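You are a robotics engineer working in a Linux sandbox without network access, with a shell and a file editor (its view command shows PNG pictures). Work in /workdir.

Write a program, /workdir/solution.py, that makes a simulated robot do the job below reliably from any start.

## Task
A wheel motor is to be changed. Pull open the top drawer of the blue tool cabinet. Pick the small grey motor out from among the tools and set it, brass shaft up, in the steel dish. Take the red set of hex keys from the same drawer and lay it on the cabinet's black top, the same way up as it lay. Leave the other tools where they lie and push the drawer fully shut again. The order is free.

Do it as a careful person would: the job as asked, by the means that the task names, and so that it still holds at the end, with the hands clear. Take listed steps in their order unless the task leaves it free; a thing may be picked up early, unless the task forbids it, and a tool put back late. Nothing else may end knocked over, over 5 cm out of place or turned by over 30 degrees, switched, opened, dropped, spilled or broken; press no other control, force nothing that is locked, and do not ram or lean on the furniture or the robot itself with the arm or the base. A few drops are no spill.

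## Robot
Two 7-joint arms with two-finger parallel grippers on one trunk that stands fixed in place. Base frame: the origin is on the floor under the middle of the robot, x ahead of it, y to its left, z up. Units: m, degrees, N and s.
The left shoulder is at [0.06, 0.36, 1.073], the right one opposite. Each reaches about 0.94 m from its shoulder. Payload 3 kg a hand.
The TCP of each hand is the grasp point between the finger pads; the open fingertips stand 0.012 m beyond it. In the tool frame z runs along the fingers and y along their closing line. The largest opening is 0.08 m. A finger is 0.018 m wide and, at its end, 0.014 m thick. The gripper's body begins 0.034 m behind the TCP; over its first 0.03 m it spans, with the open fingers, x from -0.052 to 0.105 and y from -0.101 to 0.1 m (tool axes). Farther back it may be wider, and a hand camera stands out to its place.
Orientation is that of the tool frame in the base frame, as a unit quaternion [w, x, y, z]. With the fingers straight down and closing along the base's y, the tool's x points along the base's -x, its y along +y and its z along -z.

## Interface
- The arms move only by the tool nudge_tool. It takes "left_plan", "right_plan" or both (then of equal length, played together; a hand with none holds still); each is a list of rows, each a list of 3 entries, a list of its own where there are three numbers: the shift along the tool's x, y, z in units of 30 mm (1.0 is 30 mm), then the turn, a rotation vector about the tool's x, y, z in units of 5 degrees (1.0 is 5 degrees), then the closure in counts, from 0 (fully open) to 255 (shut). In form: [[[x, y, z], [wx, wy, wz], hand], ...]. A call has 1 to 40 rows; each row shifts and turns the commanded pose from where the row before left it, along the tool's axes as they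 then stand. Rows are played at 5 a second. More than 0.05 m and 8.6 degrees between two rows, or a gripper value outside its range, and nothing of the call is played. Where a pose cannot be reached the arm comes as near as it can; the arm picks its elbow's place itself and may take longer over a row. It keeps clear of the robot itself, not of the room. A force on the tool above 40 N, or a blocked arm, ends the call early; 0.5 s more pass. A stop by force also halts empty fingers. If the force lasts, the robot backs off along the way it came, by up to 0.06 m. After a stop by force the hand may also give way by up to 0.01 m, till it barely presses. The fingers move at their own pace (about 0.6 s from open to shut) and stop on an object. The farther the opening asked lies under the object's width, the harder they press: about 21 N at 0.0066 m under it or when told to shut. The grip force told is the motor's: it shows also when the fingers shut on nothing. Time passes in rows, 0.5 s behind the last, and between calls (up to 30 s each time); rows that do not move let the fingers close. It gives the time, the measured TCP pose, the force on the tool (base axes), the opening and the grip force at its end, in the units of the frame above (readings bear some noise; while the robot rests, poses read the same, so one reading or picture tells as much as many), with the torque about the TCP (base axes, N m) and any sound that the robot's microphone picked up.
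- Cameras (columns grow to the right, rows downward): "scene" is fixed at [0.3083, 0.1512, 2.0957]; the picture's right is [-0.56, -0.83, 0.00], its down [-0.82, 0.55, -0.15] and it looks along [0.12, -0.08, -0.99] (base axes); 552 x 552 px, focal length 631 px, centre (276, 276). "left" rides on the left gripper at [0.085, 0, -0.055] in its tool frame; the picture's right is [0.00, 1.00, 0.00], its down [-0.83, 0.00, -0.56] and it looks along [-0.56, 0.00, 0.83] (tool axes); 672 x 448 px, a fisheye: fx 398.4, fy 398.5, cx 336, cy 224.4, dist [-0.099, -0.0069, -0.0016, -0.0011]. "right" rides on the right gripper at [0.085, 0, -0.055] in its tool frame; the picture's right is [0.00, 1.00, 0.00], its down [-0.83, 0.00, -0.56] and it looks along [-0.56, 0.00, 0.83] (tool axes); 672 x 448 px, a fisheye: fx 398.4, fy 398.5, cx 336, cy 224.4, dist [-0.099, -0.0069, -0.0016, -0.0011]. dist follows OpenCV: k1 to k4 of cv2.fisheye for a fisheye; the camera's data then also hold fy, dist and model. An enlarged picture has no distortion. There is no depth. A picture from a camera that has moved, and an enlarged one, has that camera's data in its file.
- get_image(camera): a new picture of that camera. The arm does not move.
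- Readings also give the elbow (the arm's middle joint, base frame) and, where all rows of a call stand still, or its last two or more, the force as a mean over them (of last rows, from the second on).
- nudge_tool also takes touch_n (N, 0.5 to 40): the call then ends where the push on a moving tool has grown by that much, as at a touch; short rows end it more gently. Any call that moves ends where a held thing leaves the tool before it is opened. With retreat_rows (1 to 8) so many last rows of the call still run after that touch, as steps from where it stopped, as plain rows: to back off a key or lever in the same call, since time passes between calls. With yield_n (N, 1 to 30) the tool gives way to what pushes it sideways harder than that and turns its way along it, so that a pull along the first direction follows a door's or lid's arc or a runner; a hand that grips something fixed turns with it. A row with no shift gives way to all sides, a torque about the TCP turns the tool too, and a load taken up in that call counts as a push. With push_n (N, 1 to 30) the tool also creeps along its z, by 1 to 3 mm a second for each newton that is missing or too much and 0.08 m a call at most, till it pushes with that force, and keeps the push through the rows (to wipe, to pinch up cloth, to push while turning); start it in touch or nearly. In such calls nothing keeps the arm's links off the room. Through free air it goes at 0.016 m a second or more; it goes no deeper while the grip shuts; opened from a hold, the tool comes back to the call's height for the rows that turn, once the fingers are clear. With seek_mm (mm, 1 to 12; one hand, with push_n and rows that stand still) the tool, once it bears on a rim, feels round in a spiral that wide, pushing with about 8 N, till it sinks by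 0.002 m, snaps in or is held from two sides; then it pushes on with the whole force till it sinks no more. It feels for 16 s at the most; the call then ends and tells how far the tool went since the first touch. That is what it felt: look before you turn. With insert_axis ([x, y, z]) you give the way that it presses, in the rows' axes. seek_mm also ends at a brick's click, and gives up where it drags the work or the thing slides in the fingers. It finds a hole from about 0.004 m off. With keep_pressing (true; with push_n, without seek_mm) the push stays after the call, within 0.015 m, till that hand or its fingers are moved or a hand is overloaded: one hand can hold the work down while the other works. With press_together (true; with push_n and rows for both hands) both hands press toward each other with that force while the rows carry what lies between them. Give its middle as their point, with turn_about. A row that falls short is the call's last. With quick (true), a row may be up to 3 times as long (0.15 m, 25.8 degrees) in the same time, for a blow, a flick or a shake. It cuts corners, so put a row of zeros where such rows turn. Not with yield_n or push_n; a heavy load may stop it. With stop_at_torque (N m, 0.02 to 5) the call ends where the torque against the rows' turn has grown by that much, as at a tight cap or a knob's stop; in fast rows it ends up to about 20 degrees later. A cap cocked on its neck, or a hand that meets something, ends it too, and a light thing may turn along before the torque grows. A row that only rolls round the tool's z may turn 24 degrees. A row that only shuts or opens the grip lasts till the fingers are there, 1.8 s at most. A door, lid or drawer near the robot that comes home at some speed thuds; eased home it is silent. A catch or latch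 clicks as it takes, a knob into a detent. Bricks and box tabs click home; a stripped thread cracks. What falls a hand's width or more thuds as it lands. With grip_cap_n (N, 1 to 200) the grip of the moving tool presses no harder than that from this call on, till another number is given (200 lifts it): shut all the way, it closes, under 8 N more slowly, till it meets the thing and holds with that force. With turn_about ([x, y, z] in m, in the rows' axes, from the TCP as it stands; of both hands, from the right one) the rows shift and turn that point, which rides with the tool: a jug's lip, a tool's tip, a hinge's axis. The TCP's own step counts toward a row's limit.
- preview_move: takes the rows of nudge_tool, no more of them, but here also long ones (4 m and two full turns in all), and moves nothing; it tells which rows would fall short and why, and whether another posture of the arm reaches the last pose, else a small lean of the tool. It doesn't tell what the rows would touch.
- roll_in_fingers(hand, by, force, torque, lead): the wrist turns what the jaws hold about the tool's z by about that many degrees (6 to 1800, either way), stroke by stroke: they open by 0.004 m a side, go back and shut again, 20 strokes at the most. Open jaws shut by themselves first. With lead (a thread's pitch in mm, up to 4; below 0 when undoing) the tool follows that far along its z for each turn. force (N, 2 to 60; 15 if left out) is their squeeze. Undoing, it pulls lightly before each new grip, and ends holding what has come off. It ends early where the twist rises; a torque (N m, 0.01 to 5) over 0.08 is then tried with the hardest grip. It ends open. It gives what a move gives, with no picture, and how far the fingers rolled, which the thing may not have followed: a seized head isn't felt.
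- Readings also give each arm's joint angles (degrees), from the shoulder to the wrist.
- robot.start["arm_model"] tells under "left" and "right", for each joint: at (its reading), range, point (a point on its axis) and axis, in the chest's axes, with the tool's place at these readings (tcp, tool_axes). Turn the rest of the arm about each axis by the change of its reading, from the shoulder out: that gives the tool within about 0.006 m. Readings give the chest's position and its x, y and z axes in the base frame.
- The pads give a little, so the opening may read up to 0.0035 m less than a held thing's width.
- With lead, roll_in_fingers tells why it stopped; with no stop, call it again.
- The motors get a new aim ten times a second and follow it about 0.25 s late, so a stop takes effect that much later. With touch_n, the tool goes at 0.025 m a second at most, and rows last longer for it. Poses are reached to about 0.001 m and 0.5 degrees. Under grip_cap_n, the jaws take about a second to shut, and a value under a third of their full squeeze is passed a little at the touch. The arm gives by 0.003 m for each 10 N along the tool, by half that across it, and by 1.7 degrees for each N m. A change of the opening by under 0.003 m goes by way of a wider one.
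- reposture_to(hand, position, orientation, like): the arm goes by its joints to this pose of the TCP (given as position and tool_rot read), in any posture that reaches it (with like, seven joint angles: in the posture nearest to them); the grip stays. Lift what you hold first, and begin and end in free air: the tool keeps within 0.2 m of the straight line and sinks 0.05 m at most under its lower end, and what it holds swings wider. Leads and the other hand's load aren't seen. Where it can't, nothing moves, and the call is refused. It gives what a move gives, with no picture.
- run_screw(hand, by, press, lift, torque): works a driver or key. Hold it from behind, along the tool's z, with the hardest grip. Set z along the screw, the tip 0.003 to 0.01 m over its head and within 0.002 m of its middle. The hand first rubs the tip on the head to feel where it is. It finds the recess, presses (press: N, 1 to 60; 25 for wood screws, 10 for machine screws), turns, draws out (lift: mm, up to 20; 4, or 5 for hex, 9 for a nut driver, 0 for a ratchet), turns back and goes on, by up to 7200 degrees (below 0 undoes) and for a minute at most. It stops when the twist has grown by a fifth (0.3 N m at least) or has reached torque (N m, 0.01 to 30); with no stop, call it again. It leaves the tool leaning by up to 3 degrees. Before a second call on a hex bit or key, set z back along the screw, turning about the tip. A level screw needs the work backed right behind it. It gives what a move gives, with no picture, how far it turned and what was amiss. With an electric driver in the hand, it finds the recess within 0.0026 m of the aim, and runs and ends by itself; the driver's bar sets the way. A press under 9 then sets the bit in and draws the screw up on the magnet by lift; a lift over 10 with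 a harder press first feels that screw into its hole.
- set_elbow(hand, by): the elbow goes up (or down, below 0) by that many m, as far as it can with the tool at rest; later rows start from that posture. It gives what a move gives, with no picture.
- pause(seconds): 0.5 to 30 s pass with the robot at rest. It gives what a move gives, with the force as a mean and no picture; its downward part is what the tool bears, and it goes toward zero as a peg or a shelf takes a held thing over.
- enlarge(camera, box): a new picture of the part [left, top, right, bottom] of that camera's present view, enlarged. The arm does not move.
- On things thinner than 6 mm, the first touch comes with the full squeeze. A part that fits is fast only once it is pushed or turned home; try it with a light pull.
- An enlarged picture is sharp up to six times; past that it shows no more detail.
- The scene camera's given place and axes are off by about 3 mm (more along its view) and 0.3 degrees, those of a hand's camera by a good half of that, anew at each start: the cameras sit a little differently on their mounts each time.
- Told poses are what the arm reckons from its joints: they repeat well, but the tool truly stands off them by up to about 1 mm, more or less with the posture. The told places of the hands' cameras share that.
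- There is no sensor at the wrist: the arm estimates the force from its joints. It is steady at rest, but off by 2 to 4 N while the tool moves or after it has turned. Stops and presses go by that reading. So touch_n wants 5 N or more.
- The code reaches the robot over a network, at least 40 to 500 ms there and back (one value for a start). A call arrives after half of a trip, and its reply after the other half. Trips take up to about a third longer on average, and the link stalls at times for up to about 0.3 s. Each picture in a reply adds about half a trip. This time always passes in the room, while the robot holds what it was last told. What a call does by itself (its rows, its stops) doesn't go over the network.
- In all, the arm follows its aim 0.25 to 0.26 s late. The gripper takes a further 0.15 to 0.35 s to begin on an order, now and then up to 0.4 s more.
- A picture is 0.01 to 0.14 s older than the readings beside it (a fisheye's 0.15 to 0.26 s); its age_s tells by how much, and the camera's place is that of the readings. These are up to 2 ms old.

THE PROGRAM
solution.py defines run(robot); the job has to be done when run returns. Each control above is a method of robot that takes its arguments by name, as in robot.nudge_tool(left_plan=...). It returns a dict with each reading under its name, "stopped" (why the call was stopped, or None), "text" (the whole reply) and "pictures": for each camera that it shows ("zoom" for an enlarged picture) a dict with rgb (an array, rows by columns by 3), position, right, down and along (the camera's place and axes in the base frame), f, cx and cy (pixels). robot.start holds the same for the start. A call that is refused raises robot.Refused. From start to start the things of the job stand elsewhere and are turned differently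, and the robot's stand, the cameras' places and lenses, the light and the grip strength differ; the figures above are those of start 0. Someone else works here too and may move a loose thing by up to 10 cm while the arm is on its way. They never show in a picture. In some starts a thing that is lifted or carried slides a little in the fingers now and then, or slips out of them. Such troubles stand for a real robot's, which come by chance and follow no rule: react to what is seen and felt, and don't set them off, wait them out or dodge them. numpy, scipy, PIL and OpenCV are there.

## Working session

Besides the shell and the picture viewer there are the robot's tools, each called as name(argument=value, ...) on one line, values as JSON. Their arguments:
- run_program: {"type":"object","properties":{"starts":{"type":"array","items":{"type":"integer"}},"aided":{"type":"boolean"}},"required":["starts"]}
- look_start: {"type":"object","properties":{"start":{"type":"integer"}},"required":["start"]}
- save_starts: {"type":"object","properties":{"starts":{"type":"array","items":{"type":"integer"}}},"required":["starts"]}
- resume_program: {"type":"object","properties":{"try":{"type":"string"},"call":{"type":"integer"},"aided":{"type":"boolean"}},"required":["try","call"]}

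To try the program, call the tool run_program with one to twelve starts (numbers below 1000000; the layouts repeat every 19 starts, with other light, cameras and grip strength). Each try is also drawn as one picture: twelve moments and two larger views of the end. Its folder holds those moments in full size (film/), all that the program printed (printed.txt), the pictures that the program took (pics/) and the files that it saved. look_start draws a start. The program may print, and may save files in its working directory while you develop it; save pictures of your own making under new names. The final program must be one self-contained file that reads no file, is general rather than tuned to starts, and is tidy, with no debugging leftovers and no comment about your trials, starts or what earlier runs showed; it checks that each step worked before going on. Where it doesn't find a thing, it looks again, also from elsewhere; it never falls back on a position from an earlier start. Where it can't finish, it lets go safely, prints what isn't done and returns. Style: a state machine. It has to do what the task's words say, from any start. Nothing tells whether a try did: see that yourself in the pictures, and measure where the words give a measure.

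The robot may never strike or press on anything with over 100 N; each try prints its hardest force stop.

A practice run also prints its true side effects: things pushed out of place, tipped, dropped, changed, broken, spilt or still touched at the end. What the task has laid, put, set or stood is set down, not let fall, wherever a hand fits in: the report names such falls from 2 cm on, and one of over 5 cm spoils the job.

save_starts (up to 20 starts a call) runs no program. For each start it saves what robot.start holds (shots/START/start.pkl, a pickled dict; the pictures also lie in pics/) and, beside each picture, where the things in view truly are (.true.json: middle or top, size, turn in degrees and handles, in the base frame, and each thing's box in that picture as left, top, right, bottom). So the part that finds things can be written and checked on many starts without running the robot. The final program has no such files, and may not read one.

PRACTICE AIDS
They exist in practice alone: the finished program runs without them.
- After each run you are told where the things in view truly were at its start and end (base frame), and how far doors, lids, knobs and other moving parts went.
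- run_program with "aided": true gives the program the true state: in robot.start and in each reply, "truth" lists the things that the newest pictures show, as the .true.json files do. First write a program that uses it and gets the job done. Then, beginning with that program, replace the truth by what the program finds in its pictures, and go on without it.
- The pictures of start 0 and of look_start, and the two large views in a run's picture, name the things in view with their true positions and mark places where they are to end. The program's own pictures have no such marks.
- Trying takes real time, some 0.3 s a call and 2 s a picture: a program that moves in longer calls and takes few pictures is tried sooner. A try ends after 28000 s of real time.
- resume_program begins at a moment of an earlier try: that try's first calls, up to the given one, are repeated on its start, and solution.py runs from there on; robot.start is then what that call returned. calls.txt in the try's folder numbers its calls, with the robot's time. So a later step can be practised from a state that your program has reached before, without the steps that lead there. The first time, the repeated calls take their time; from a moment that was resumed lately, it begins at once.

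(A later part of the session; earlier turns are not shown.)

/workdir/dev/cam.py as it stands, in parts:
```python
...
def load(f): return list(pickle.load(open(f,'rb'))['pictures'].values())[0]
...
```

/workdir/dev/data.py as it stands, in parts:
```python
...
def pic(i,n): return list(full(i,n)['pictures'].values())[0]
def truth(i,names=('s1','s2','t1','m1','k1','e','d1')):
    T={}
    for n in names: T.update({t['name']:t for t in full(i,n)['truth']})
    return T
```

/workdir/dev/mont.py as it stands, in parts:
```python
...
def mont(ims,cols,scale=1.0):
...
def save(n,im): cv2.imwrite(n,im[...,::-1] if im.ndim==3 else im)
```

```bash
cd /workdir && cat dev/build.sh dev/base.py dev/kin.py dev/data.py dev/t3.py dev/mont.py dev/cam.py; cat solution.py
```

```text
#!/bin/bash
cd /workdir; cat src/*.py > dev/sol.py
if [ "$1" = dbg ]; then cat dev/sol.py dev/tail.py > solution.py; elif [ "$1" = clean ]; then cp dev/sol.py solution.py; fi
import numpy as np, cv2, pickle, os
from scipy.spatial.transform import Rotation as Rot

def q2R(q): return Rot.from_quat([q[1],q[2],q[3],q[0]]).as_matrix()
def R2q(R):
    q=Rot.from_matrix(R).as_quat(); return [float(q[3]),float(q[0]),float(q[1]),float(q[2])]
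DOWN=np.array([[-1,0,0],[0,1,0],[0,0,-1.]])
def rz(d): return Rot.from_euler('z',d,degrees=True).as_matrix()
def ry(d): return Rot.from_euler('y',d,degrees=True).as_matrix()
def rx(d): return Rot.from_euler('x',d,degrees=True).as_matrix()
class X:
    def __init__(s,robot):
        s.r=robot; s.last=robot.start; s.grip={'left':0,'right':0}; s.n=0
    def pose(s,h): return np.array(s.last[h+'_position']),q2R(s.last[h+'_tool_rot'])
    def rows(s,h,p,R,step=0.04,ang=7,grip=None):
        p0,R0=s.pose(h); p=np.array(p,float)
        if R is None:R=R0
        if grip is not None: s.grip[h]=grip
        rv=Rot.from_matrix(R0.T@R).as_rotvec()
        n=int(max(1,np.ceil(np.linalg.norm(p-p0)/step),np.ceil(np.degrees(np.linalg.norm(rv))/ang)))
        out=[];Rc=R0
        for i in range(n):
            out.append([(Rc.T@(p-p0)/n/0.03).tolist(),(np.degrees(rv)/n/5).tolist(),s.grip[h]])
            Rc=Rc@Rot.from_rotvec(rv/n).as_matrix()
        return out
    def show(s,h,tag=''):
        l=s.last
        print(tag,'t',l['time_s'],h,l[h+'_position'],l[h+'_tool_rot'],'F',l[h+'_contact_force'],'M',l[h+'_moment'],'op',l[h+'_opening'],l[h+'_grip_force'],'J',l[h+'_joint angles'],'el',l[h+'_elbow'],'stop',l['stopped'],list(l.get('pictures',{})))
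    def move(s,h,p,R=None,step=0.04,ang=7,grip=None,**k):
        rows=s.rows(h,p,R,step,ang,grip)
        while rows:
            s.last=s.r.nudge_tool(**{h+'_plan':rows[:40]},**k); rows=rows[40:]
            if s.last['stopped']:break
        s.show(h,'move->%s'%np.round(p,4))
        return s.last
    def hand(s,h,g,n=1,**k):
        s.grip[h]=g
        s.last=s.r.nudge_tool(**{h+'_plan':[[[0,0,0],[0,0,0],g]]*n},**k); s.show(h,'grip')
    def pic(s,c,name,box=None):
        r=s.r.get_image(camera=c) if box is None else s.r.enlarge(camera=c,box=box)
        pickle.dump({k:v for k,v in r.items()},open(name+'.pkl','wb'))
        return r
def lookat(cam,target,downhint):
    a=np.array(target,float)-cam;a/=np.linalg.norm(a)
    d=np.array(downhint,float);d-=a*(d@a);d/=np.linalg.norm(d)
    r=np.cross(d,a)
    C=np.array([[0,1,0],[-0.8275,0,-0.5615],[-0.5615,0,0.8275]]).T
    R=np.c_[r,d,a]@C.T
    R=Rot.from_matrix(R).as_matrix()
    return np.array(cam)-R@[0.085,0,-0.055],R
import numpy as np,pickle
from scipy.spatial.transform import Rotation as Rot
from scipy.optimize import least_squares
S=pickle.load(open('/workdir/shots/0/start.pkl','rb'))
CH=np.array([0,0,1.073])
def rod(a,t):
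    K=np.array([[0,-a[2],a[1]],[a[2],0,-a[0]],[-a[1],a[0],0]]);return np.eye(3)+np.sin(t)*K+(1-np.cos(t))*K@K
def fk(h,q):
    m=S['arm_model'][h];R=np.eye(3);t=np.zeros(3);pts=[];axs=[]
    for i in range(7):
        p=np.array(m['point'][i]);a=np.array(m['axis'][i]);a/=np.linalg.norm(a)
        pts.append(R@p+t+CH);axs.append(R@a)
        Ri=rod(a,np.radians(q[i]-m['at'][i]))
        t=t+R@(p-Ri@p);R=R@Ri
    return R@np.array(m['tcp'])+t+CH,R@np.array(m['tool_axes']).T,np.array(pts),np.array(axs)
def ik(h,p,R,q0,w=0.0,it=60):
    m=S['arm_model'][h];rg=np.array(m['range']);q=np.array(q0,float)
    for _ in range(it):
        P,Rr,pts,axs=fk(h,q)
        e=np.r_[p-P,0.3*Rot.from_matrix(R@Rr.T).as_rotvec()]
        J=np.r_[np.cross(axs,P-pts).T,0.3*axs.T]
        Ji=J.T@np.linalg.inv(J@J.T+1e-4*np.eye(6))
        dq=np.degrees(Ji@e)
        if w:
            g=1/np.maximum(q-rg[:,0],3)**2-1/np.maximum(rg[:,1]-q,3)**2
            dq+=np.clip((np.eye(7)-Ji@J)@g*w,-3,3)
        dq*=min(1,15/np.abs(dq).max())
        q=np.clip(q+dq,rg[:,0],rg[:,1])
        if not w and np.linalg.norm(e)<1e-4:break
    return q,np.linalg.norm(e),np.minimum(q-rg[:,0],rg[:,1]-q).min()
import glob,pickle,numpy as np
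def rd(i): return (glob.glob(f'/workdir/runs/004_start{i}')+glob.glob(f'/workdir/runs/005_start{i}'))[0]
def full(i,n): return pickle.load(open(f'{rd(i)}/{n}.pkl','rb'))
def pic(i,n): return list(full(i,n)['pictures'].values())[0]
def truth(i,names=('s1','s2','t1','m1','k1','e','d1')):
    T={}
    for n in names: T.update({t['name']:t for t in full(i,n)['truth']})
    return T
import sys,time;sys.path.insert(0,'dev')
from data import *;import sol;from sol import *
from base import q2R
np.set_printoptions(precision=1,suppress=True,linewidth=200)
C=np.array([[0,1,0],[-0.8275,0,-0.5615],[-0.5615,0,0.8275]]).T
def view(i,n):
    p=pic(i,n)
    if p.get('model')!='fisheye':return View(p)
    R=np.c_[p['right'],p['down'],p['along']]@C.T;T=pose(p['position']-R@[0.085,0,-0.055],R)
    return View(p,[carry(T,box(*r)) for r in finger_boxes(0.08)])
def err(s,t):
    if s is None:return 'NONE'
    yaw=np.degrees(np.arctan2(s.pose[1,0],s.pose[0,0]))
    return '%s %4.0f t%.0f q%.2f'%((s.pose[:2,3]-t['centre'][:2])*1000,(yaw-t['yaw']+180)%360-180,tilt(s.pose),s.quality)
if __name__=='__main__':
  sol.PLAUSIBLE=-1
  for i in range(18):
    T=truth(i);c=T['tool cabinet top']['top'];t0=time.time()
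    v=view(i,'s1');cab=find_cabinet(v);c2=find_cabinet(view(i,'e'))
    e=lambda cab:None if cab is None else np.r_[(cab[:2,3]-[c[0]-0.262,c[1]])*1000,np.degrees(cab[1,0])*10]
    d=view(i,'d1');tr=drawer_travel(d,cab);t0_=drawer_travel(v,cab)
    top=Area(cab,MAT_U,MAT_V,MAT_Z);tray=Area(cab,(TRAY_U-tr,CASE_U[0]),TRAY_V,TRAY_Z);rel=Relief(cab,tr)
    print(i,e(cab),e(c2),'tr %.1f'%((tr-T['top tool cabinet drawer']['now'])*1000),t0_ and round(t0_*1000,1),'dish',err(find(DISH,[v],top),T['weighing dish']),'blk',round(v.black),round(d.black))
    for vs in ([d],[view(i,'m1'),view(i,'k1')]):
        print('     M',err(find(MOTOR,vs,tray,rel),T['spare wheel motor']),' K',err(find(KEYS,vs,tray,rel),T['hex key set']),' T',err(find(TAPE,vs,tray,rel),T['tape measure']),round(time.time()-t0,1))
import pickle,numpy as np,cv2,sys
def mont(ims,cols,scale=1.0):
    ims=[cv2.resize(i,None,fx=scale,fy=scale,interpolation=cv2.INTER_AREA) for i in ims]
    h=max(i.shape[0] for i in ims);w=max(i.shape[1] for i in ims)
    rows=(len(ims)+cols-1)//cols
    out=np.zeros((rows*h,cols*w,3),np.uint8)
    for k,i in enumerate(ims):
        if i.ndim==2:i=np.dstack([i]*3)
        out[(k//cols)*h:(k//cols)*h+i.shape[0],(k%cols)*w:(k%cols)*w+i.shape[1]]=i
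    return out
def save(n,im): cv2.imwrite(n,im[...,::-1] if im.ndim==3 else im)
import numpy as np, cv2, pickle
def axes(p):
    M=np.array([p['right'],p['down'],p['along']],float).T
    u,_,vt=np.linalg.svd(M); return u@vt
def rays(p,uv):
    uv=np.asarray(uv,float).reshape(-1,2)
    x=(uv[:,0]-p['cx'])/p['f']; y=(uv[:,1]-p['cy'])/p.get('fy',p['f'])
    if p.get('model')=='fisheye':
        k=p['dist']; td=np.hypot(x,y); t=td.copy()
        for _ in range(12):
            t2=t*t
            t=t-(t*(1+t2*(k[0]+t2*(k[1]+t2*(k[2]+t2*k[3]))))-td)/(1+t2*(3*k[0]+t2*(5*k[1]+t2*(7*k[2]+t2*9*k[3]))))
        s=np.sin(t)/np.maximum(td,1e-9); d=np.c_[x*s,y*s,np.cos(t)]
    else:
        d=np.c_[x,y,np.ones(len(x))]; d/=np.linalg.norm(d,axis=1)[:,None]
    return d@axes(p).T
def proj(p,P):
    P=np.asarray(P,float); c=(P-p['position'])@axes(p)
    if p.get('model')=='fisheye':
        k=p['dist']; r=np.hypot(c[...,0],c[...,1]); t=np.arctan2(r,c[...,2]); t=np.minimum(t,1.4); t2=t*t
        s=t*(1+t2*(k[0]+t2*(k[1]+t2*(k[2]+t2*k[3]))))/np.maximum(r,1e-9)
    else: s=1/np.maximum(c[...,2],1e-6)
    return np.stack([p['cx']+p['f']*c[...,0]*s,p['cy']+p.get('fy',p['f'])*c[...,1]*s],-1)
def tri(obs):
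    A=np.zeros((3,3));b=np.zeros(3)
    for p,uv in obs:
        d=rays(p,uv)[0];M=np.eye(3)-np.outer(d,d);A+=M;b+=M@p['position']
    return np.linalg.solve(A,b)
def onz(p,uv,z,ax=2):
    d=rays(p,uv); return p['position']+d*((z-p['position'][ax])/d[:,ax])[:,None]
def load(f): return list(pickle.load(open(f,'rb'))['pictures'].values())[0]
def ortho(p,x0,x1,y0,y1,z,res=0.001):
    xs=np.arange(x1,x0,-res);ys=np.arange(y1,y0,-res)
    P=np.stack(np.broadcast_arrays(xs[:,None],ys[None,:],z),-1)
    uv=proj(p,P).astype(np.float32)
    return cv2.remap(p['rgb'],uv[...,0],uv[...,1],cv2.INTER_LINEAR)
import numpy as np, cv2, pickle, os
from scipy.spatial.transform import Rotation as Rot

def q2R(q): return Rot.from_quat([q[1],q[2],q[3],q[0]]).as_matrix()
def R2q(R):
    q=Rot.from_matrix(R).as_quat(); return [float(q[3]),float(q[0]),float(q[1]),float(q[2])]
DOWN=np.array([[-1,0,0],[0,1,0],[0,0,-1.]])
def rz(d): return Rot.from_euler('z',d,degrees=True).as_matrix()
def ry(d): return Rot.from_euler('y',d,degrees=True).as_matrix()
def rx(d): return Rot.from_euler('x',d,degrees=True).as_matrix()
class X:
    def __init__(s,robot):
        s.r=robot; s.last=robot.start; s.grip={'left':0,'right':0}; s.n=0
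    def pose(s,h): return np.array(s.last[h+'_position']),q2R(s.last[h+'_tool_rot'])
    def rows(s,h,p,R,step=0.04,ang=7,grip=None):
        p0,R0=s.pose(h); p=np.array(p,float)
        if R is None:R=R0
        if grip is not None: s.grip[h]=grip
        rv=Rot.from_matrix(R0.T@R).as_rotvec()
        n=int(max(1,np.ceil(np.linalg.norm(p-p0)/step),np.ceil(np.degrees(np.linalg.norm(rv))/ang)))
        out=[];Rc=R0
        for i in range(n):
            out.append([(Rc.T@(p-p0)/n/0.03).tolist(),(np.degrees(rv)/n/5).tolist(),s.grip[h]])
            Rc=Rc@Rot.from_rotvec(rv/n).as_matrix()
        return out
    def show(s,h,tag=''):
        l=s.last
        print(tag,'t',l['time_s'],h,l[h+'_position'],l[h+'_tool_rot'],'F',l[h+'_contact_force'],'M',l[h+'_moment'],'op',l[h+'_opening'],l[h+'_grip_force'],'J',l[h+'_joint angles'],'el',l[h+'_elbow'],'stop',l['stopped'],list(l.get('pictures',{})))
    def move(s,h,p,R=None,step=0.04,ang=7,grip=None,**k):
        rows=s.rows(h,p,R,step,ang,grip)
        while rows:
            s.last=s.r.nudge_tool(**{h+'_plan':rows[:40]},**k); rows=rows[40:]
            if s.last['stopped']:break
        s.show(h,'move->%s'%np.round(p,4))
        return s.last
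    def hand(s,h,g,n=1,**k):
        s.grip[h]=g
        s.last=s.r.nudge_tool(**{h+'_plan':[[[0,0,0],[0,0,0],g]]*n},**k); s.show(h,'grip')
    def pic(s,c,name,box=None):
        r=s.r.get_image(camera=c) if box is None else s.r.enlarge(camera=c,box=box)
        pickle.dump({k:v for k,v in r.items()},open(name+'.pkl','wb'))
        return r
def lookat(cam,target,downhint):
    a=np.array(target,float)-cam;a/=np.linalg.norm(a)
    d=np.array(downhint,float);d-=a*(d@a);d/=np.linalg.norm(d)
    r=np.cross(d,a)
    C=np.array([[0,1,0],[-0.8275,0,-0.5615],[-0.5615,0,0.8275]]).T
    R=np.c_[r,d,a]@C.T
    R=Rot.from_matrix(R).as_matrix()
    return np.array(cam)-R@[0.085,0,-0.055],R
import numpy as np, cv2, pickle
def axes(p):
    M=np.array([p['right'],p['down'],p['along']],float).T
    u,_,vt=np.linalg.svd(M); return u@vt
def rays(p,uv):
    uv=np.asarray(uv,float).reshape(-1,2)
    x=(uv[:,0]-p['cx'])/p['f']; y=(uv[:,1]-p['cy'])/p.get('fy',p['f'])
    if p.get('model')=='fisheye':
        k=p['dist']; td=np.hypot(x,y); t=td.copy()
        for _ in range(12):
            t2=t*t
            t=t-(t*(1+t2*(k[0]+t2*(k[1]+t2*(k[2]+t2*k[3]))))-td)/(1+t2*(3*k[0]+t2*(5*k[1]+t2*(7*k[2]+t2*9*k[3]))))
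        s=np.sin(t)/np.maximum(td,1e-9); d=np.c_[x*s,y*s,np.cos(t)]
    else:
        d=np.c_[x,y,np.ones(len(x))]; d/=np.linalg.norm(d,axis=1)[:,None]
    return d@axes(p).T
def proj(p,P):
    P=np.asarray(P,float); c=(P-p['position'])@axes(p)
    if p.get('model')=='fisheye':
        k=p['dist']; r=np.hypot(c[...,0],c[...,1]); t=np.arctan2(r,c[...,2]); t=np.minimum(t,1.4); t2=t*t
        s=t*(1+t2*(k[0]+t2*(k[1]+t2*(k[2]+t2*k[3]))))/np.maximum(r,1e-9)
    else: s=1/np.maximum(c[...,2],1e-6)
    return np.stack([p['cx']+p['f']*c[...,0]*s,p['cy']+p.get('fy',p['f'])*c[...,1]*s],-1)
def tri(obs):
    A=np.zeros((3,3));b=np.zeros(3)
    for p,uv in obs:
        d=rays(p,uv)[0];M=np.eye(3)-np.outer(d,d);A+=M;b+=M@p['position']
    return np.linalg.solve(A,b)
def onz(p,uv,z,ax=2):
    d=rays(p,uv); return p['position']+d*((z-p['position'][ax])/d[:,ax])[:,None]
def load(f): return list(pickle.load(open(f,'rb'))['pictures'].values())[0]
def ortho(p,x0,x1,y0,y1,z,res=0.001):
    xs=np.arange(x1,x0,-res);ys=np.arange(y1,y0,-res)
    P=np.stack(np.broadcast_arrays(xs[:,None],ys[None,:],z),-1)
    uv=proj(p,P).astype(np.float32)
    return cv2.remap(p['rgb'],uv[...,0],uv[...,1],cv2.INTER_LINEAR)
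def run(robot):
    x=X(robot); x.show=lambda *a:None
    def zoom(c,name,P,w):
        p=robot.get_image(camera=c)['pictures'][c];u,v=proj(p,P)
        v=np.clip(v,w,448-w)
        x.pic(c,name,[int(u-w),int(v-w),int(u+w),int(v+w)])
    x.move('right',[0.412,-0.133,0.93],rz(-24)@ry(10)@DOWN,grip=60)
    x.move('right',[0.412,-0.133,0.87],None,step=0.004,touch_n=5);print(x.last['right_position'],x.last['stopped'])
    print(robot.pause(seconds=1)['right_contact_force'])
    x.hand('right',255);print(x.last['right_opening'])
    x.move('right',[0.412,-0.133,1.0],None,step=0.01)
    print(robot.pause(seconds=1)['right_contact_force'])
    x.move('right',[0.5,0,1.2],ry(10)@DOWN);print(x.last['right_opening'],x.last['right_contact_force'])
    x.pic('right','h')
    p,R=lookat(np.array([0.5,0.25,1.2]),[0.5,-0.1,1.2],[0,0,-1])
    x.move('left',p+[0,0.1,0],R); x.move('left',p,R)
    zoom('left','k1',[0.5,0,1.19],110)
    x.move('right',[0.5,0,1.22],rx(70)@ry(10)@DOWN)
    zoom('left','k2',[0.5,0.01,1.22],110)
```

View /workdir/start0/pics/000_scene.png

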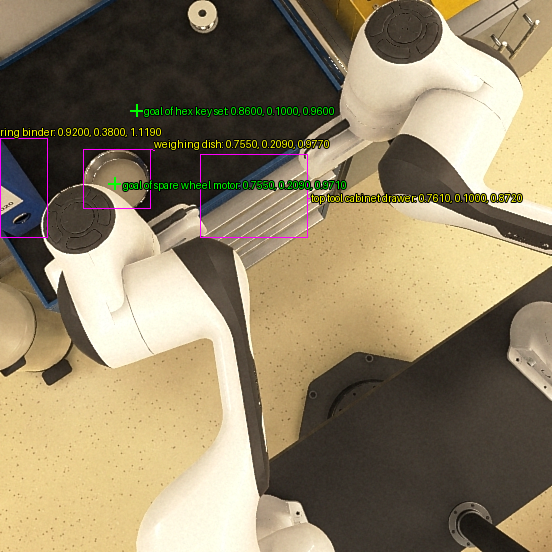

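```bash
cd /workdir && python -c "
import sys;sys.path.insert(0,'dev')
from data import *;from mont import *
save('dev/m.png',mont([pic(i,n)['rgb'] for i in (0,4,11) for n in ('s1','d1','m1')],3,0.8))
T=truth(0)
for k,v in T.items(): print(k,v)
import pickle
S=pickle.load(open('shots/0/start.pkl','rb'))
print({k:v for k,v in S.items() if k not in ('pictures','text')})
"; ls runs runs/005_start0; cat runs/005_start0/calls.txt | cut -c1-150
```

```text
top tool cabinet drawer {'name': 'top tool cabinet drawer', 'centre': [0.4, 0.1, 0.872], 'handles': [[0.237, 0.1, 0.912]], 'moves': 'slides', 'axis': [-1.0, 0.0, 0.0], 'now': 0.361, 'shut_open': [0.0, 0.375]}
weigh dish {'name': 'weigh dish', 'top': [0.755, 0.209, 0.971], 'size': [0.075, 0.075], 'yaw': -173.0}
tool cabinet top {'name': 'tool cabinet top', 'top': [0.86, 0.1, 0.96], 'size': [0.656, 0.436], 'yaw': -90.0}
weighing dish {'name': 'weighing dish', 'centre': [0.755, 0.209, 0.977], 'size': [0.12, 0.117, 0.034], 'yaw': -173.0, 'tilt': 0, 'foot_top_z': [0.96, 0.994]}
spare wheel motor {'name': 'spare wheel motor', 'centre': [0.359, 0.029, 0.865], 'size': [0.046, 0.05, 0.026], 'yaw': -84.0, 'tilt': 0, 'foot_top_z': [0.852, 0.878]}
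hex key set {'name': 'hex key set', 'centre': [0.368, -0.077, 0.866], 'size': [0.105, 0.036, 0.028], 'yaw': 116.0, 'tilt': 0, 'foot_top_z': [0.852, 0.88]}
torch {'name': 'torch', 'centre': [0.552, -0.05, 0.874], 'size': [0.167, 0.044, 0.044], 'yaw': -90.0, 'tilt': 0, 'foot_top_z': [0.852, 0.896], 'handles': [[0.551, -0.027, 0.87]]}
solder reel {'name': 'solder reel', 'centre': [1.0, -0.17, 0.972], 'size': [0.054, 0.053, 0.024], 'yaw': 180.0, 'tilt': 0, 'foot_top_z': [0.96, 0.984]}
tape measure {'name': 'tape measure', 'centre': [0.462, 0.0, 0.886], 'size': [0.072, 0.032, 0.067], 'yaw': 180.0, 'tilt': 1, 'foot_top_z': [0.852, 0.919]}
second tool cabinet drawer {'name': 'second tool cabinet drawer', 'centre': [0.761, 0.1, 0.779], 'handles': [[0.598, 0.1, 0.819]], 'moves': 'slides', 'axis': [-1.0, 0.0, 0.0], 'now': 0.0, 'shut_open': [0.0, 0.375]}
ring binder {'name': 'ring binder', 'centre': [0.92, 0.38, 1.119], 'size': [0.078, 0.285, 0.318], 'yaw': -90.0, 'tilt': 0, 'foot_top_z': [0.96, 1.278]}
pliers {'name': 'pliers', 'centre': [0.495, 0.249, 0.86], 'size': [0.173, 0.04, 0.016], 'yaw': -90.0, 'tilt': 1, 'foot_top_z': [0.85, 0.869], 'handles': [[0.502, 0.289, 0.859]]}
motor shaft {'name': 'motor shaft', 'centre': [0.363, 0.03, 0.882], 'moves': 'turns', 'axis': [0.0, 0.0, 1.0], 'pivot': [0.363, 0.03, 0.882], 'now': 0.0, 'shut_open': [0.0, 360.0]}
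cross screwdriver {'name': 'cross screwdriver', 'centre': [0.342, 0.25, 0.867], 'size': [0.204, 0.034, 0.031], 'yaw': -90.0, 'tilt': 0, 'foot_top_z': [0.852, 0.883], 'handles': [[0.342, 0.306, 0.867]]}
flat screwdriver {'name': 'flat screwdriver', 'centre': [0.402, 0.25, 0.867], 'size': [0.214, 0.034, 0.031], 'yaw': -90.0, 'tilt': 0, 'foot_top_z': [0.852, 0.883], 'handles': [[0.402, 0.31, 0.867]]}
{'stopped': None, 'time_s': 0.0, 'left_position': [0.5269, 0.2299, 1.2451], 'left_tool_rot': [0.0, 0.001, 1.0, 0.0], 'left_contact_force': [0.0, 0.0, 0.0], 'left_moment': [0.0, 0.0, 0.0], 'left_opening': 0.0802, 'left_grip_force': 0.0, 'left_joint angles': [7.2, -13.5, 7.2, 107.8, 1.7, 85.6, 14.1], 'left_elbow': [0.0652, 0.349, 1.399], 'right_position': [0.5035, -0.1182, 1.2681], 'right_tool_rot': [0.0, 0.0, 1.0, 0.0], 'right_contact_force': [0.0, 0.0, 0.0], 'right_moment': [0.0, 0.0, 0.0], 'right_opening': 0.0802, 'right_grip_force': 0.1, 'right_joint angles': [22.8, -9.0, 5.2, 99.8, 0.8, 89.2, 28.0], 'right_elbow': [0.086, -0.3408, 1.3979], 'chest position': [-0.0001, 0.0001, 1.073], 'chest axes': [[1.0, -0.0004, 0.0], [0.0004, 1.0, 0.0], [0.0, 0.0, 1.0]], 'arm_model': {'left': {'at': [7.22, -13.48, 7.25, 107.78, 1.67, 85.64, 14.09], 'range': [[-164.0, 164.0], [-99.0, 99.0], [-164.0, 164.0], [6.0, 174.0], [-164.0, 164.0], [-33.0, 179.0], [-209.0, 119.0]], 'point': [[0.06, 0.36, 0.0], [0.06, 0.36, 0.0], [-0.0131, 0.3693, 0.3073], [0.0646, 0.3489, 0.3264], [0.4414, 0.2515, 0.3792], [0.4414, 0.2515, 0.3792], [0.5267, 0.2301, 0.2721]], 'axis': [[0.0, 0.0, -1.0], [0.1256, 0.9921, 0.0], [0.2313, -0.0293, -0.9724], [0.2463, 0.9687, 0.0294], [-0.9669, 0.2435, 0.0766], [0.2443, 0.9697, 0.0003], [0.0004, -0.0004, 1.0]], 'slides': [False, False, False, False, False, False, False], 'tcp':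 [0.5266, 0.2301, 0.1721], 'tool_axes': [[-1.0, 0.0008, 0.0005], [0.0008, 1.0, 0.0004], [-0.0004, 0.0004, -1.0]]}, 'right': {'at': [22.8, -9.02, 5.25, 99.79, 0.82, 89.17, 27.98], 'range': [[-164.0, 164.0], [-99.0, 99.0], [-164.0, 164.0], [6.0, 174.0], [-164.0, 164.0], [-33.0, 179.0], [-209.0, 119.0]], 'point': [[0.06, -0.36, 0.0], [0.06, -0.36, 0.0], [0.0143, -0.3792, 0.3121], [0.0862, -0.3408, 0.325], [0.4258, -0.1592, 0.4021], [0.4258, -0.1592, 0.4021], [0.5035, -0.1179, 0.2951]], 'axis': [[0.0, 0.0, 1.0], [-0.3875, 0.9219, 0.0], [-0.1446, -0.0608, 0.9876], [-0.4691, 0.883, -0.0143], [0.8831, 0.4689, -0.014], [-0.469, 0.8832, 0.0], [0.0004, 0.0002, -1.0]], 'slides': [False, False, False, False, False, False, False], 'tcp': [0.5036, -0.1178, 0.1951], 'tool_axes': [[-1.0, 0.0002, -0.0004], [0.0002, 1.0, 0.0002], [0.0004, 0.0002, -1.0]]}}}
runs:
002_start0
003_start0
004_start1
004_start2
004_start3
004_start4
004_start5
004_start6
004_start7
004_start8
004_start9
005_start0
005_start10
005_start11
005_start12
005_start13
005_start14
005_start15
005_start16
005_start17
005_start18
006_start0
007_start0
008_start0
009_start0
010_start1

runs/005_start0:
calls.txt
d1.pkl
e.pkl
film
film.png
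h.pkl
k1.pkl
m1.pkl
pics
printed.txt
s1.pkl
s2.pkl
solution.py
t1.pkl
1 4.2 s nudge_tool
2 6.1 s nudge_tool
3 6.3 s get_image
4 6.6 s get_image
5 10.8 s nudge_tool
6 12.3 s nudge_tool
7 12.4 s get_image
8 14.1 s nudge_tool
9 15.8 s nudge_tool
10 22.6 s nudge_tool
11 24.5 s nudge_tool
12 25.4 s nudge_tool
13 27.1 s nudge_tool
14 31.7 s nudge_tool
15 31.9 s get_image
16 34.1 s nudge_tool
17 34.3 s get_image
18 35.7 s nudge_tool
19 35.9 s get_image
20 39.1 s nudge_tool
21 39.3 s get_image
22 44.4 s nudge_tool
23 44.6 s get_image
```

View /workdir/dev/m.png

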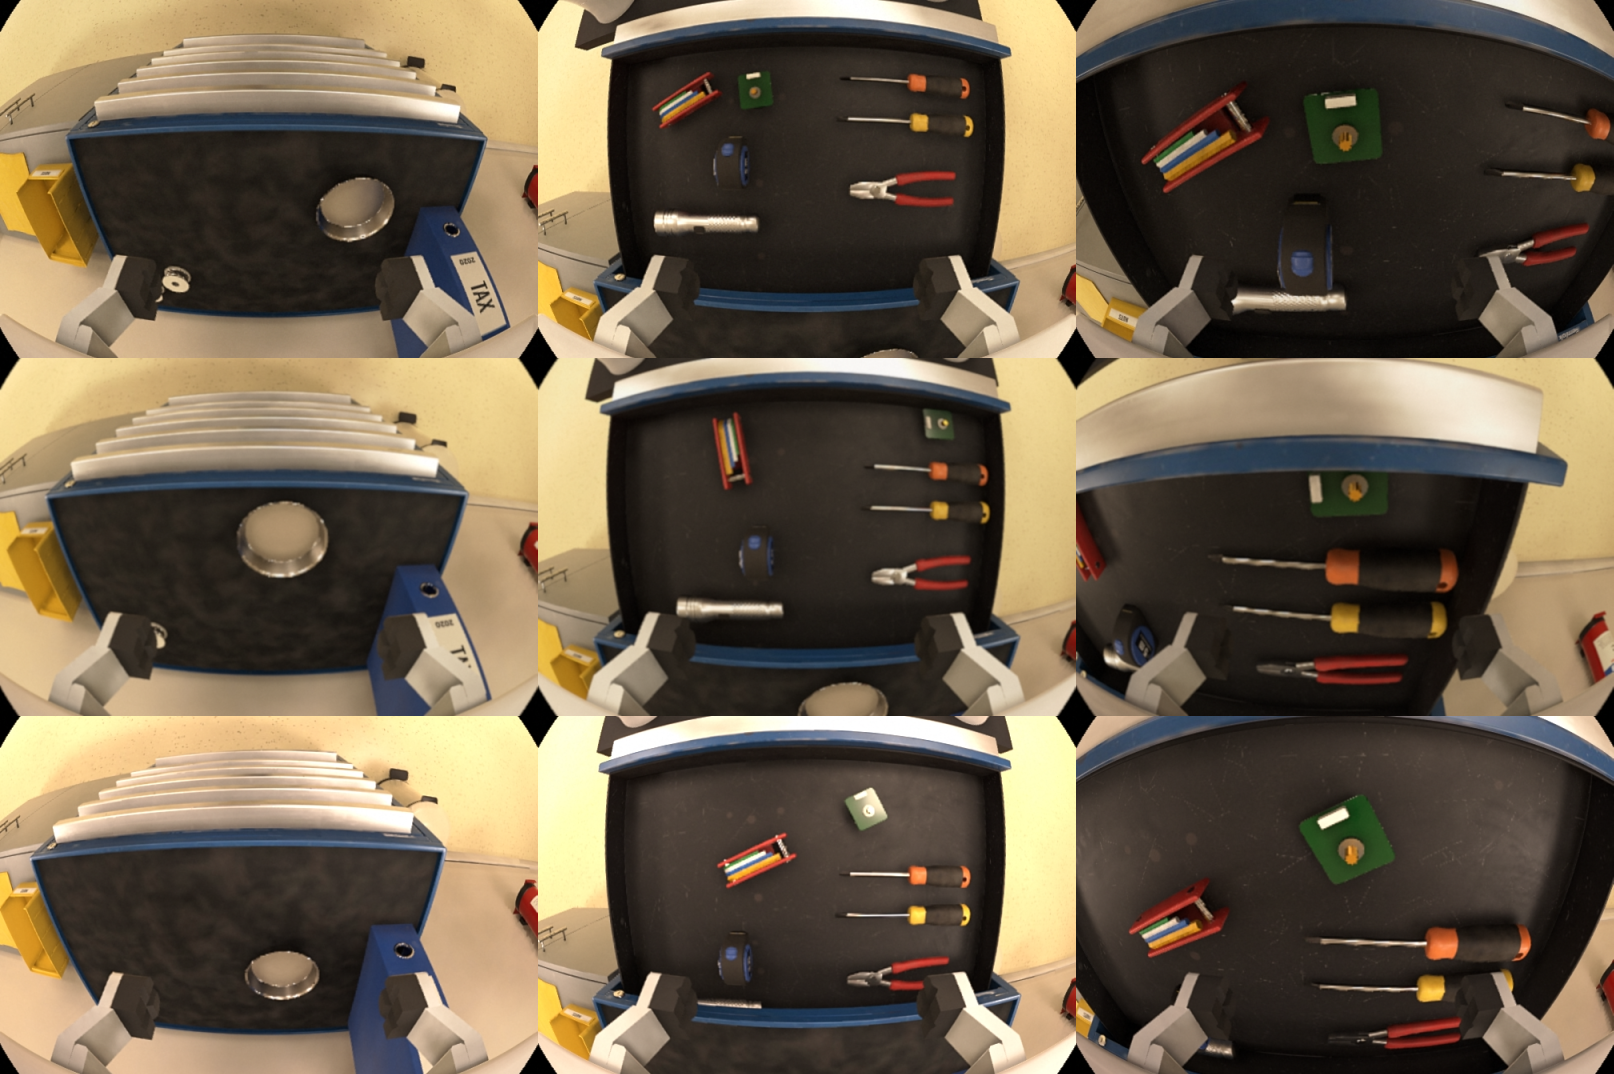

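```bash
cd /workdir && python -c "
import sys;sys.path.insert(0,'dev')
from data import *
for i in range(19):
    T=truth(i);c=T['tool cabinet top']['top'];hx=T['top tool cabinet drawer']['handles'][0][0]
    f=lambda n:'%s(%.3f %.3f %4.0f)'%(n[:5],T[n]['centre'][0]-hx,T[n]['centre'][1]-c[1],T[n]['yaw']) if n in T else '-'
    print(i,c[:2],'dish',T['weighing dish']['centre'][:2],*[f(n) for n in ('spare wheel motor','hex key set','tape measure','torch','pliers','cross screwdriver','flat screwdriver')])
"; tail -30 runs/005_start0/solution.py
```

```text
0 [0.86, 0.1] dish [0.755, 0.209] spare(0.122 -0.071  -84) hex k(0.131 -0.177  116) tape (0.225 -0.100  180) torch(0.315 -0.150  -90) plier(0.258 0.149  -90) cross(0.105 0.150  -90) flat (0.165 0.150  -90)
1 [0.86, 0.0] dish [0.787, -0.025] spare(0.137 0.066 -150) hex k(0.175 -0.133  156) tape (0.329 -0.100  180) torch(0.419 -0.150  -90) plier(0.361 0.149  -90) cross(0.209 0.150  -90) flat (0.269 0.150  -90)
2 [0.86, 0.0] dish [0.724, 0.005] spare(0.130 -0.247  116) hex k(0.231 -0.185  -89) tape (0.242 -0.100  180) torch(0.332 -0.150  -90) plier(0.275 0.149  -90) cross(0.122 0.150  -90) flat (0.182 0.150  -90)
3 [0.86, 0.05] dish [0.807, 0.019] spare(0.144 0.073   71) hex k(0.194 -0.195  -26) tape (0.337 -0.100  180) torch(0.427 -0.150  -90) plier(0.369 0.149  -90) cross(0.217 0.150  -90) flat (0.277 0.150  -90)
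4 [0.86, 0.05] dish [0.707, 0.099] spare(0.080 0.201    3) hex k(0.128 -0.103   11) tape (0.273 -0.065  180) torch(0.363 -0.115  -90) plier(0.305 0.184  -90) cross(0.153 0.185  -90) flat (0.213 0.185  -90)
5 [0.81, 0.0] dish [0.686, 0.115] spare(0.117 -0.148 -131) hex k(0.235 -0.200  -28) tape (0.273 -0.065  180) torch(0.363 -0.114  -90) plier(0.306 0.185  -90) cross(0.153 0.186  -90) flat (0.213 0.186  -90)
6 [0.86, 0.0] dish [0.848, 0.097] spare(0.168 -0.035 -139) hex k(0.253 -0.219  -88) tape (0.339 -0.100  180) torch(0.429 -0.150  -90) plier(0.371 0.149  -90) cross(0.219 0.150  -90) flat (0.279 0.150  -90)
7 [0.86, 0.0] dish [0.743, 0.023] spare(0.215 -0.024  -43) hex k(0.112 -0.180 -144) tape (0.208 -0.100  180) torch(0.298 -0.150  -90) plier(0.241 0.149  -90) cross(0.088 0.150  -90) flat (0.148 0.150  -90)
8 [0.81, 0.05] dish [0.791, 0.074] spare(0.174 -0.038   71) hex k(0.106 -0.227   36) tape (0.337 -0.100  180) torch(0.427 -0.150  -90) plier(0.369 0.149  -90) cross(0.217 0.150  -90) flat (0.277 0.150  -90)
9 [0.86, 0.1] dish [0.726, 0.176] spare(0.223 -0.203   55) hex k(0.122 -0.087    3) tape (0.273 -0.064  180) torch(0.363 -0.114  -90) plier(0.305 0.185  -90) cross(0.153 0.186  -90) flat (0.213 0.186  -90)
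10 [0.86, 0.1] dish [0.849, 0.04] spare(0.185 -0.110  -14) hex k(0.190 -0.247 -134) tape (0.273 -0.075  180) torch(0.363 -0.124  -90) plier(0.305 0.175  -90) cross(0.153 0.176  -90) flat (0.213 0.176  -90)
11 [0.86, 0.0] dish [0.858, 0.1] spare(0.130 0.085  -63) hex k(0.201 -0.067  113) tape (0.343 -0.100  180) torch(0.433 -0.150  -91) plier(0.376 0.149  -90) cross(0.223 0.150  -90) flat (0.283 0.150  -90)
12 [0.86, 0.05] dish [0.71, 0.115] spare(0.120 -0.010  -10) hex k(0.159 -0.258  -27) tape (0.200 -0.100  180) torch(0.290 -0.150  -90) plier(0.232 0.149  -90) cross(0.080 0.150  -90) flat (0.140 0.150  -90)
13 [0.81, 0.05] dish [0.653, -0.006] spare(0.093 -0.119 -105) hex k(0.130 -0.212  171) tape (0.273 -0.130  180) torch(0.363 -0.180  -90) plier(0.305 0.119  -90) cross(0.153 0.120  -90) flat (0.213 0.120  -90)
14 [0.86, 0.05] dish [0.848, 0.007] spare(0.115 -0.055  178) hex k(0.172 -0.217  139) tape (0.312 -0.100  180) torch(0.402 -0.150  -90) plier(0.344 0.149  -90) cross(0.192 0.150  -90) flat (0.252 0.150  -90)
15 [0.81, 0.0] dish [0.679, 0.047] spare(0.114 -0.125  152) hex k(0.153 -0.198 -176) tape (0.273 -0.131  180) torch(0.363 -0.181  -90) plier(0.305 0.118  -90) cross(0.153 0.119  -90) flat (0.213 0.119  -90)
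16 [0.86, 0.1] dish [0.858, 0.125] spare(0.132 -0.011 -124) hex k(0.205 -0.209   65) tape (0.234 -0.100  180) torch(0.324 -0.150  -90) plier(0.266 0.149  -90) cross(0.114 0.150  -90) flat (0.174 0.150  -90)
17 [0.86, 0.1] dish [0.72, 0.213] spare(0.172 -0.069   15) hex k(0.203 -0.208  -32) tape (0.273 -0.132  180) torch(0.363 -0.182  -90) plier(0.305 0.117  -90) cross(0.153 0.118  -90) flat (0.213 0.118  -90)
18 [0.81, 0.2] dish [0.776, 0.182] spare(0.087 -0.184  151) hex k(0.240 -0.093  -11) tape (0.273 -0.168  180) torch(0.363 -0.217  -90) plier(0.305 0.082  -90) cross(0.153 0.083  -90) flat (0.213 0.083  -90)
    x=X(robot); x.show=lambda *a:None
    T={t['name']:t for t in robot.start['truth']}
    hx,cy,_=T['top tool cabinet drawer']['handles'][0]
    x.move('left',[0.25,0.68,1.3],rz(60)@DOWN)
    x.move('right',[0.55,0.08,1.28],DOWN)
    x.pic('right','s1'); x.pic('scene','s2')
    R=ry(-85)@rz(90)@DOWN
    y=0.12
    x.move('right',[hx-0.1,y,1.05],R)
    x.move('right',[hx-0.06,y,0.917],R)
    x.pic('right','h')
    x.move('right',[hx+0.003,y,0.9165],R,step=0.02)
    x.hand('right',255)
    p,_=x.pose('right')
    x.move('right',p-[0.36,0,0],None,step=0.012)
    x.hand('right',0)
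    x.move('right',[hx-0.39,y,0.917],R)
    x.move('right',[hx-0.39,y,1.1],R)
    x.move('right',[hx-0.13,cy,1.22],ry(25)@DOWN)
    r=x.pic('right','d1')
    T.update({t['name']:t for t in r['truth']})
    for n,k in (('spare wheel motor','m'),('hex key set','k')):
        c=T[n]['centre']
        x.move('right',[c[0],c[1],1.0],DOWN)
        x.pic('right',k+'1')
    c=T['weigh dish']['top']
    x.move('right',[hx+0.12,cy-0.05,1.2],DOWN)
    x.pic('right','t1')
    x.move('right',[0.3,-0.6,1.25],rz(-40)@DOWN)
    x.pic('scene','e')
```

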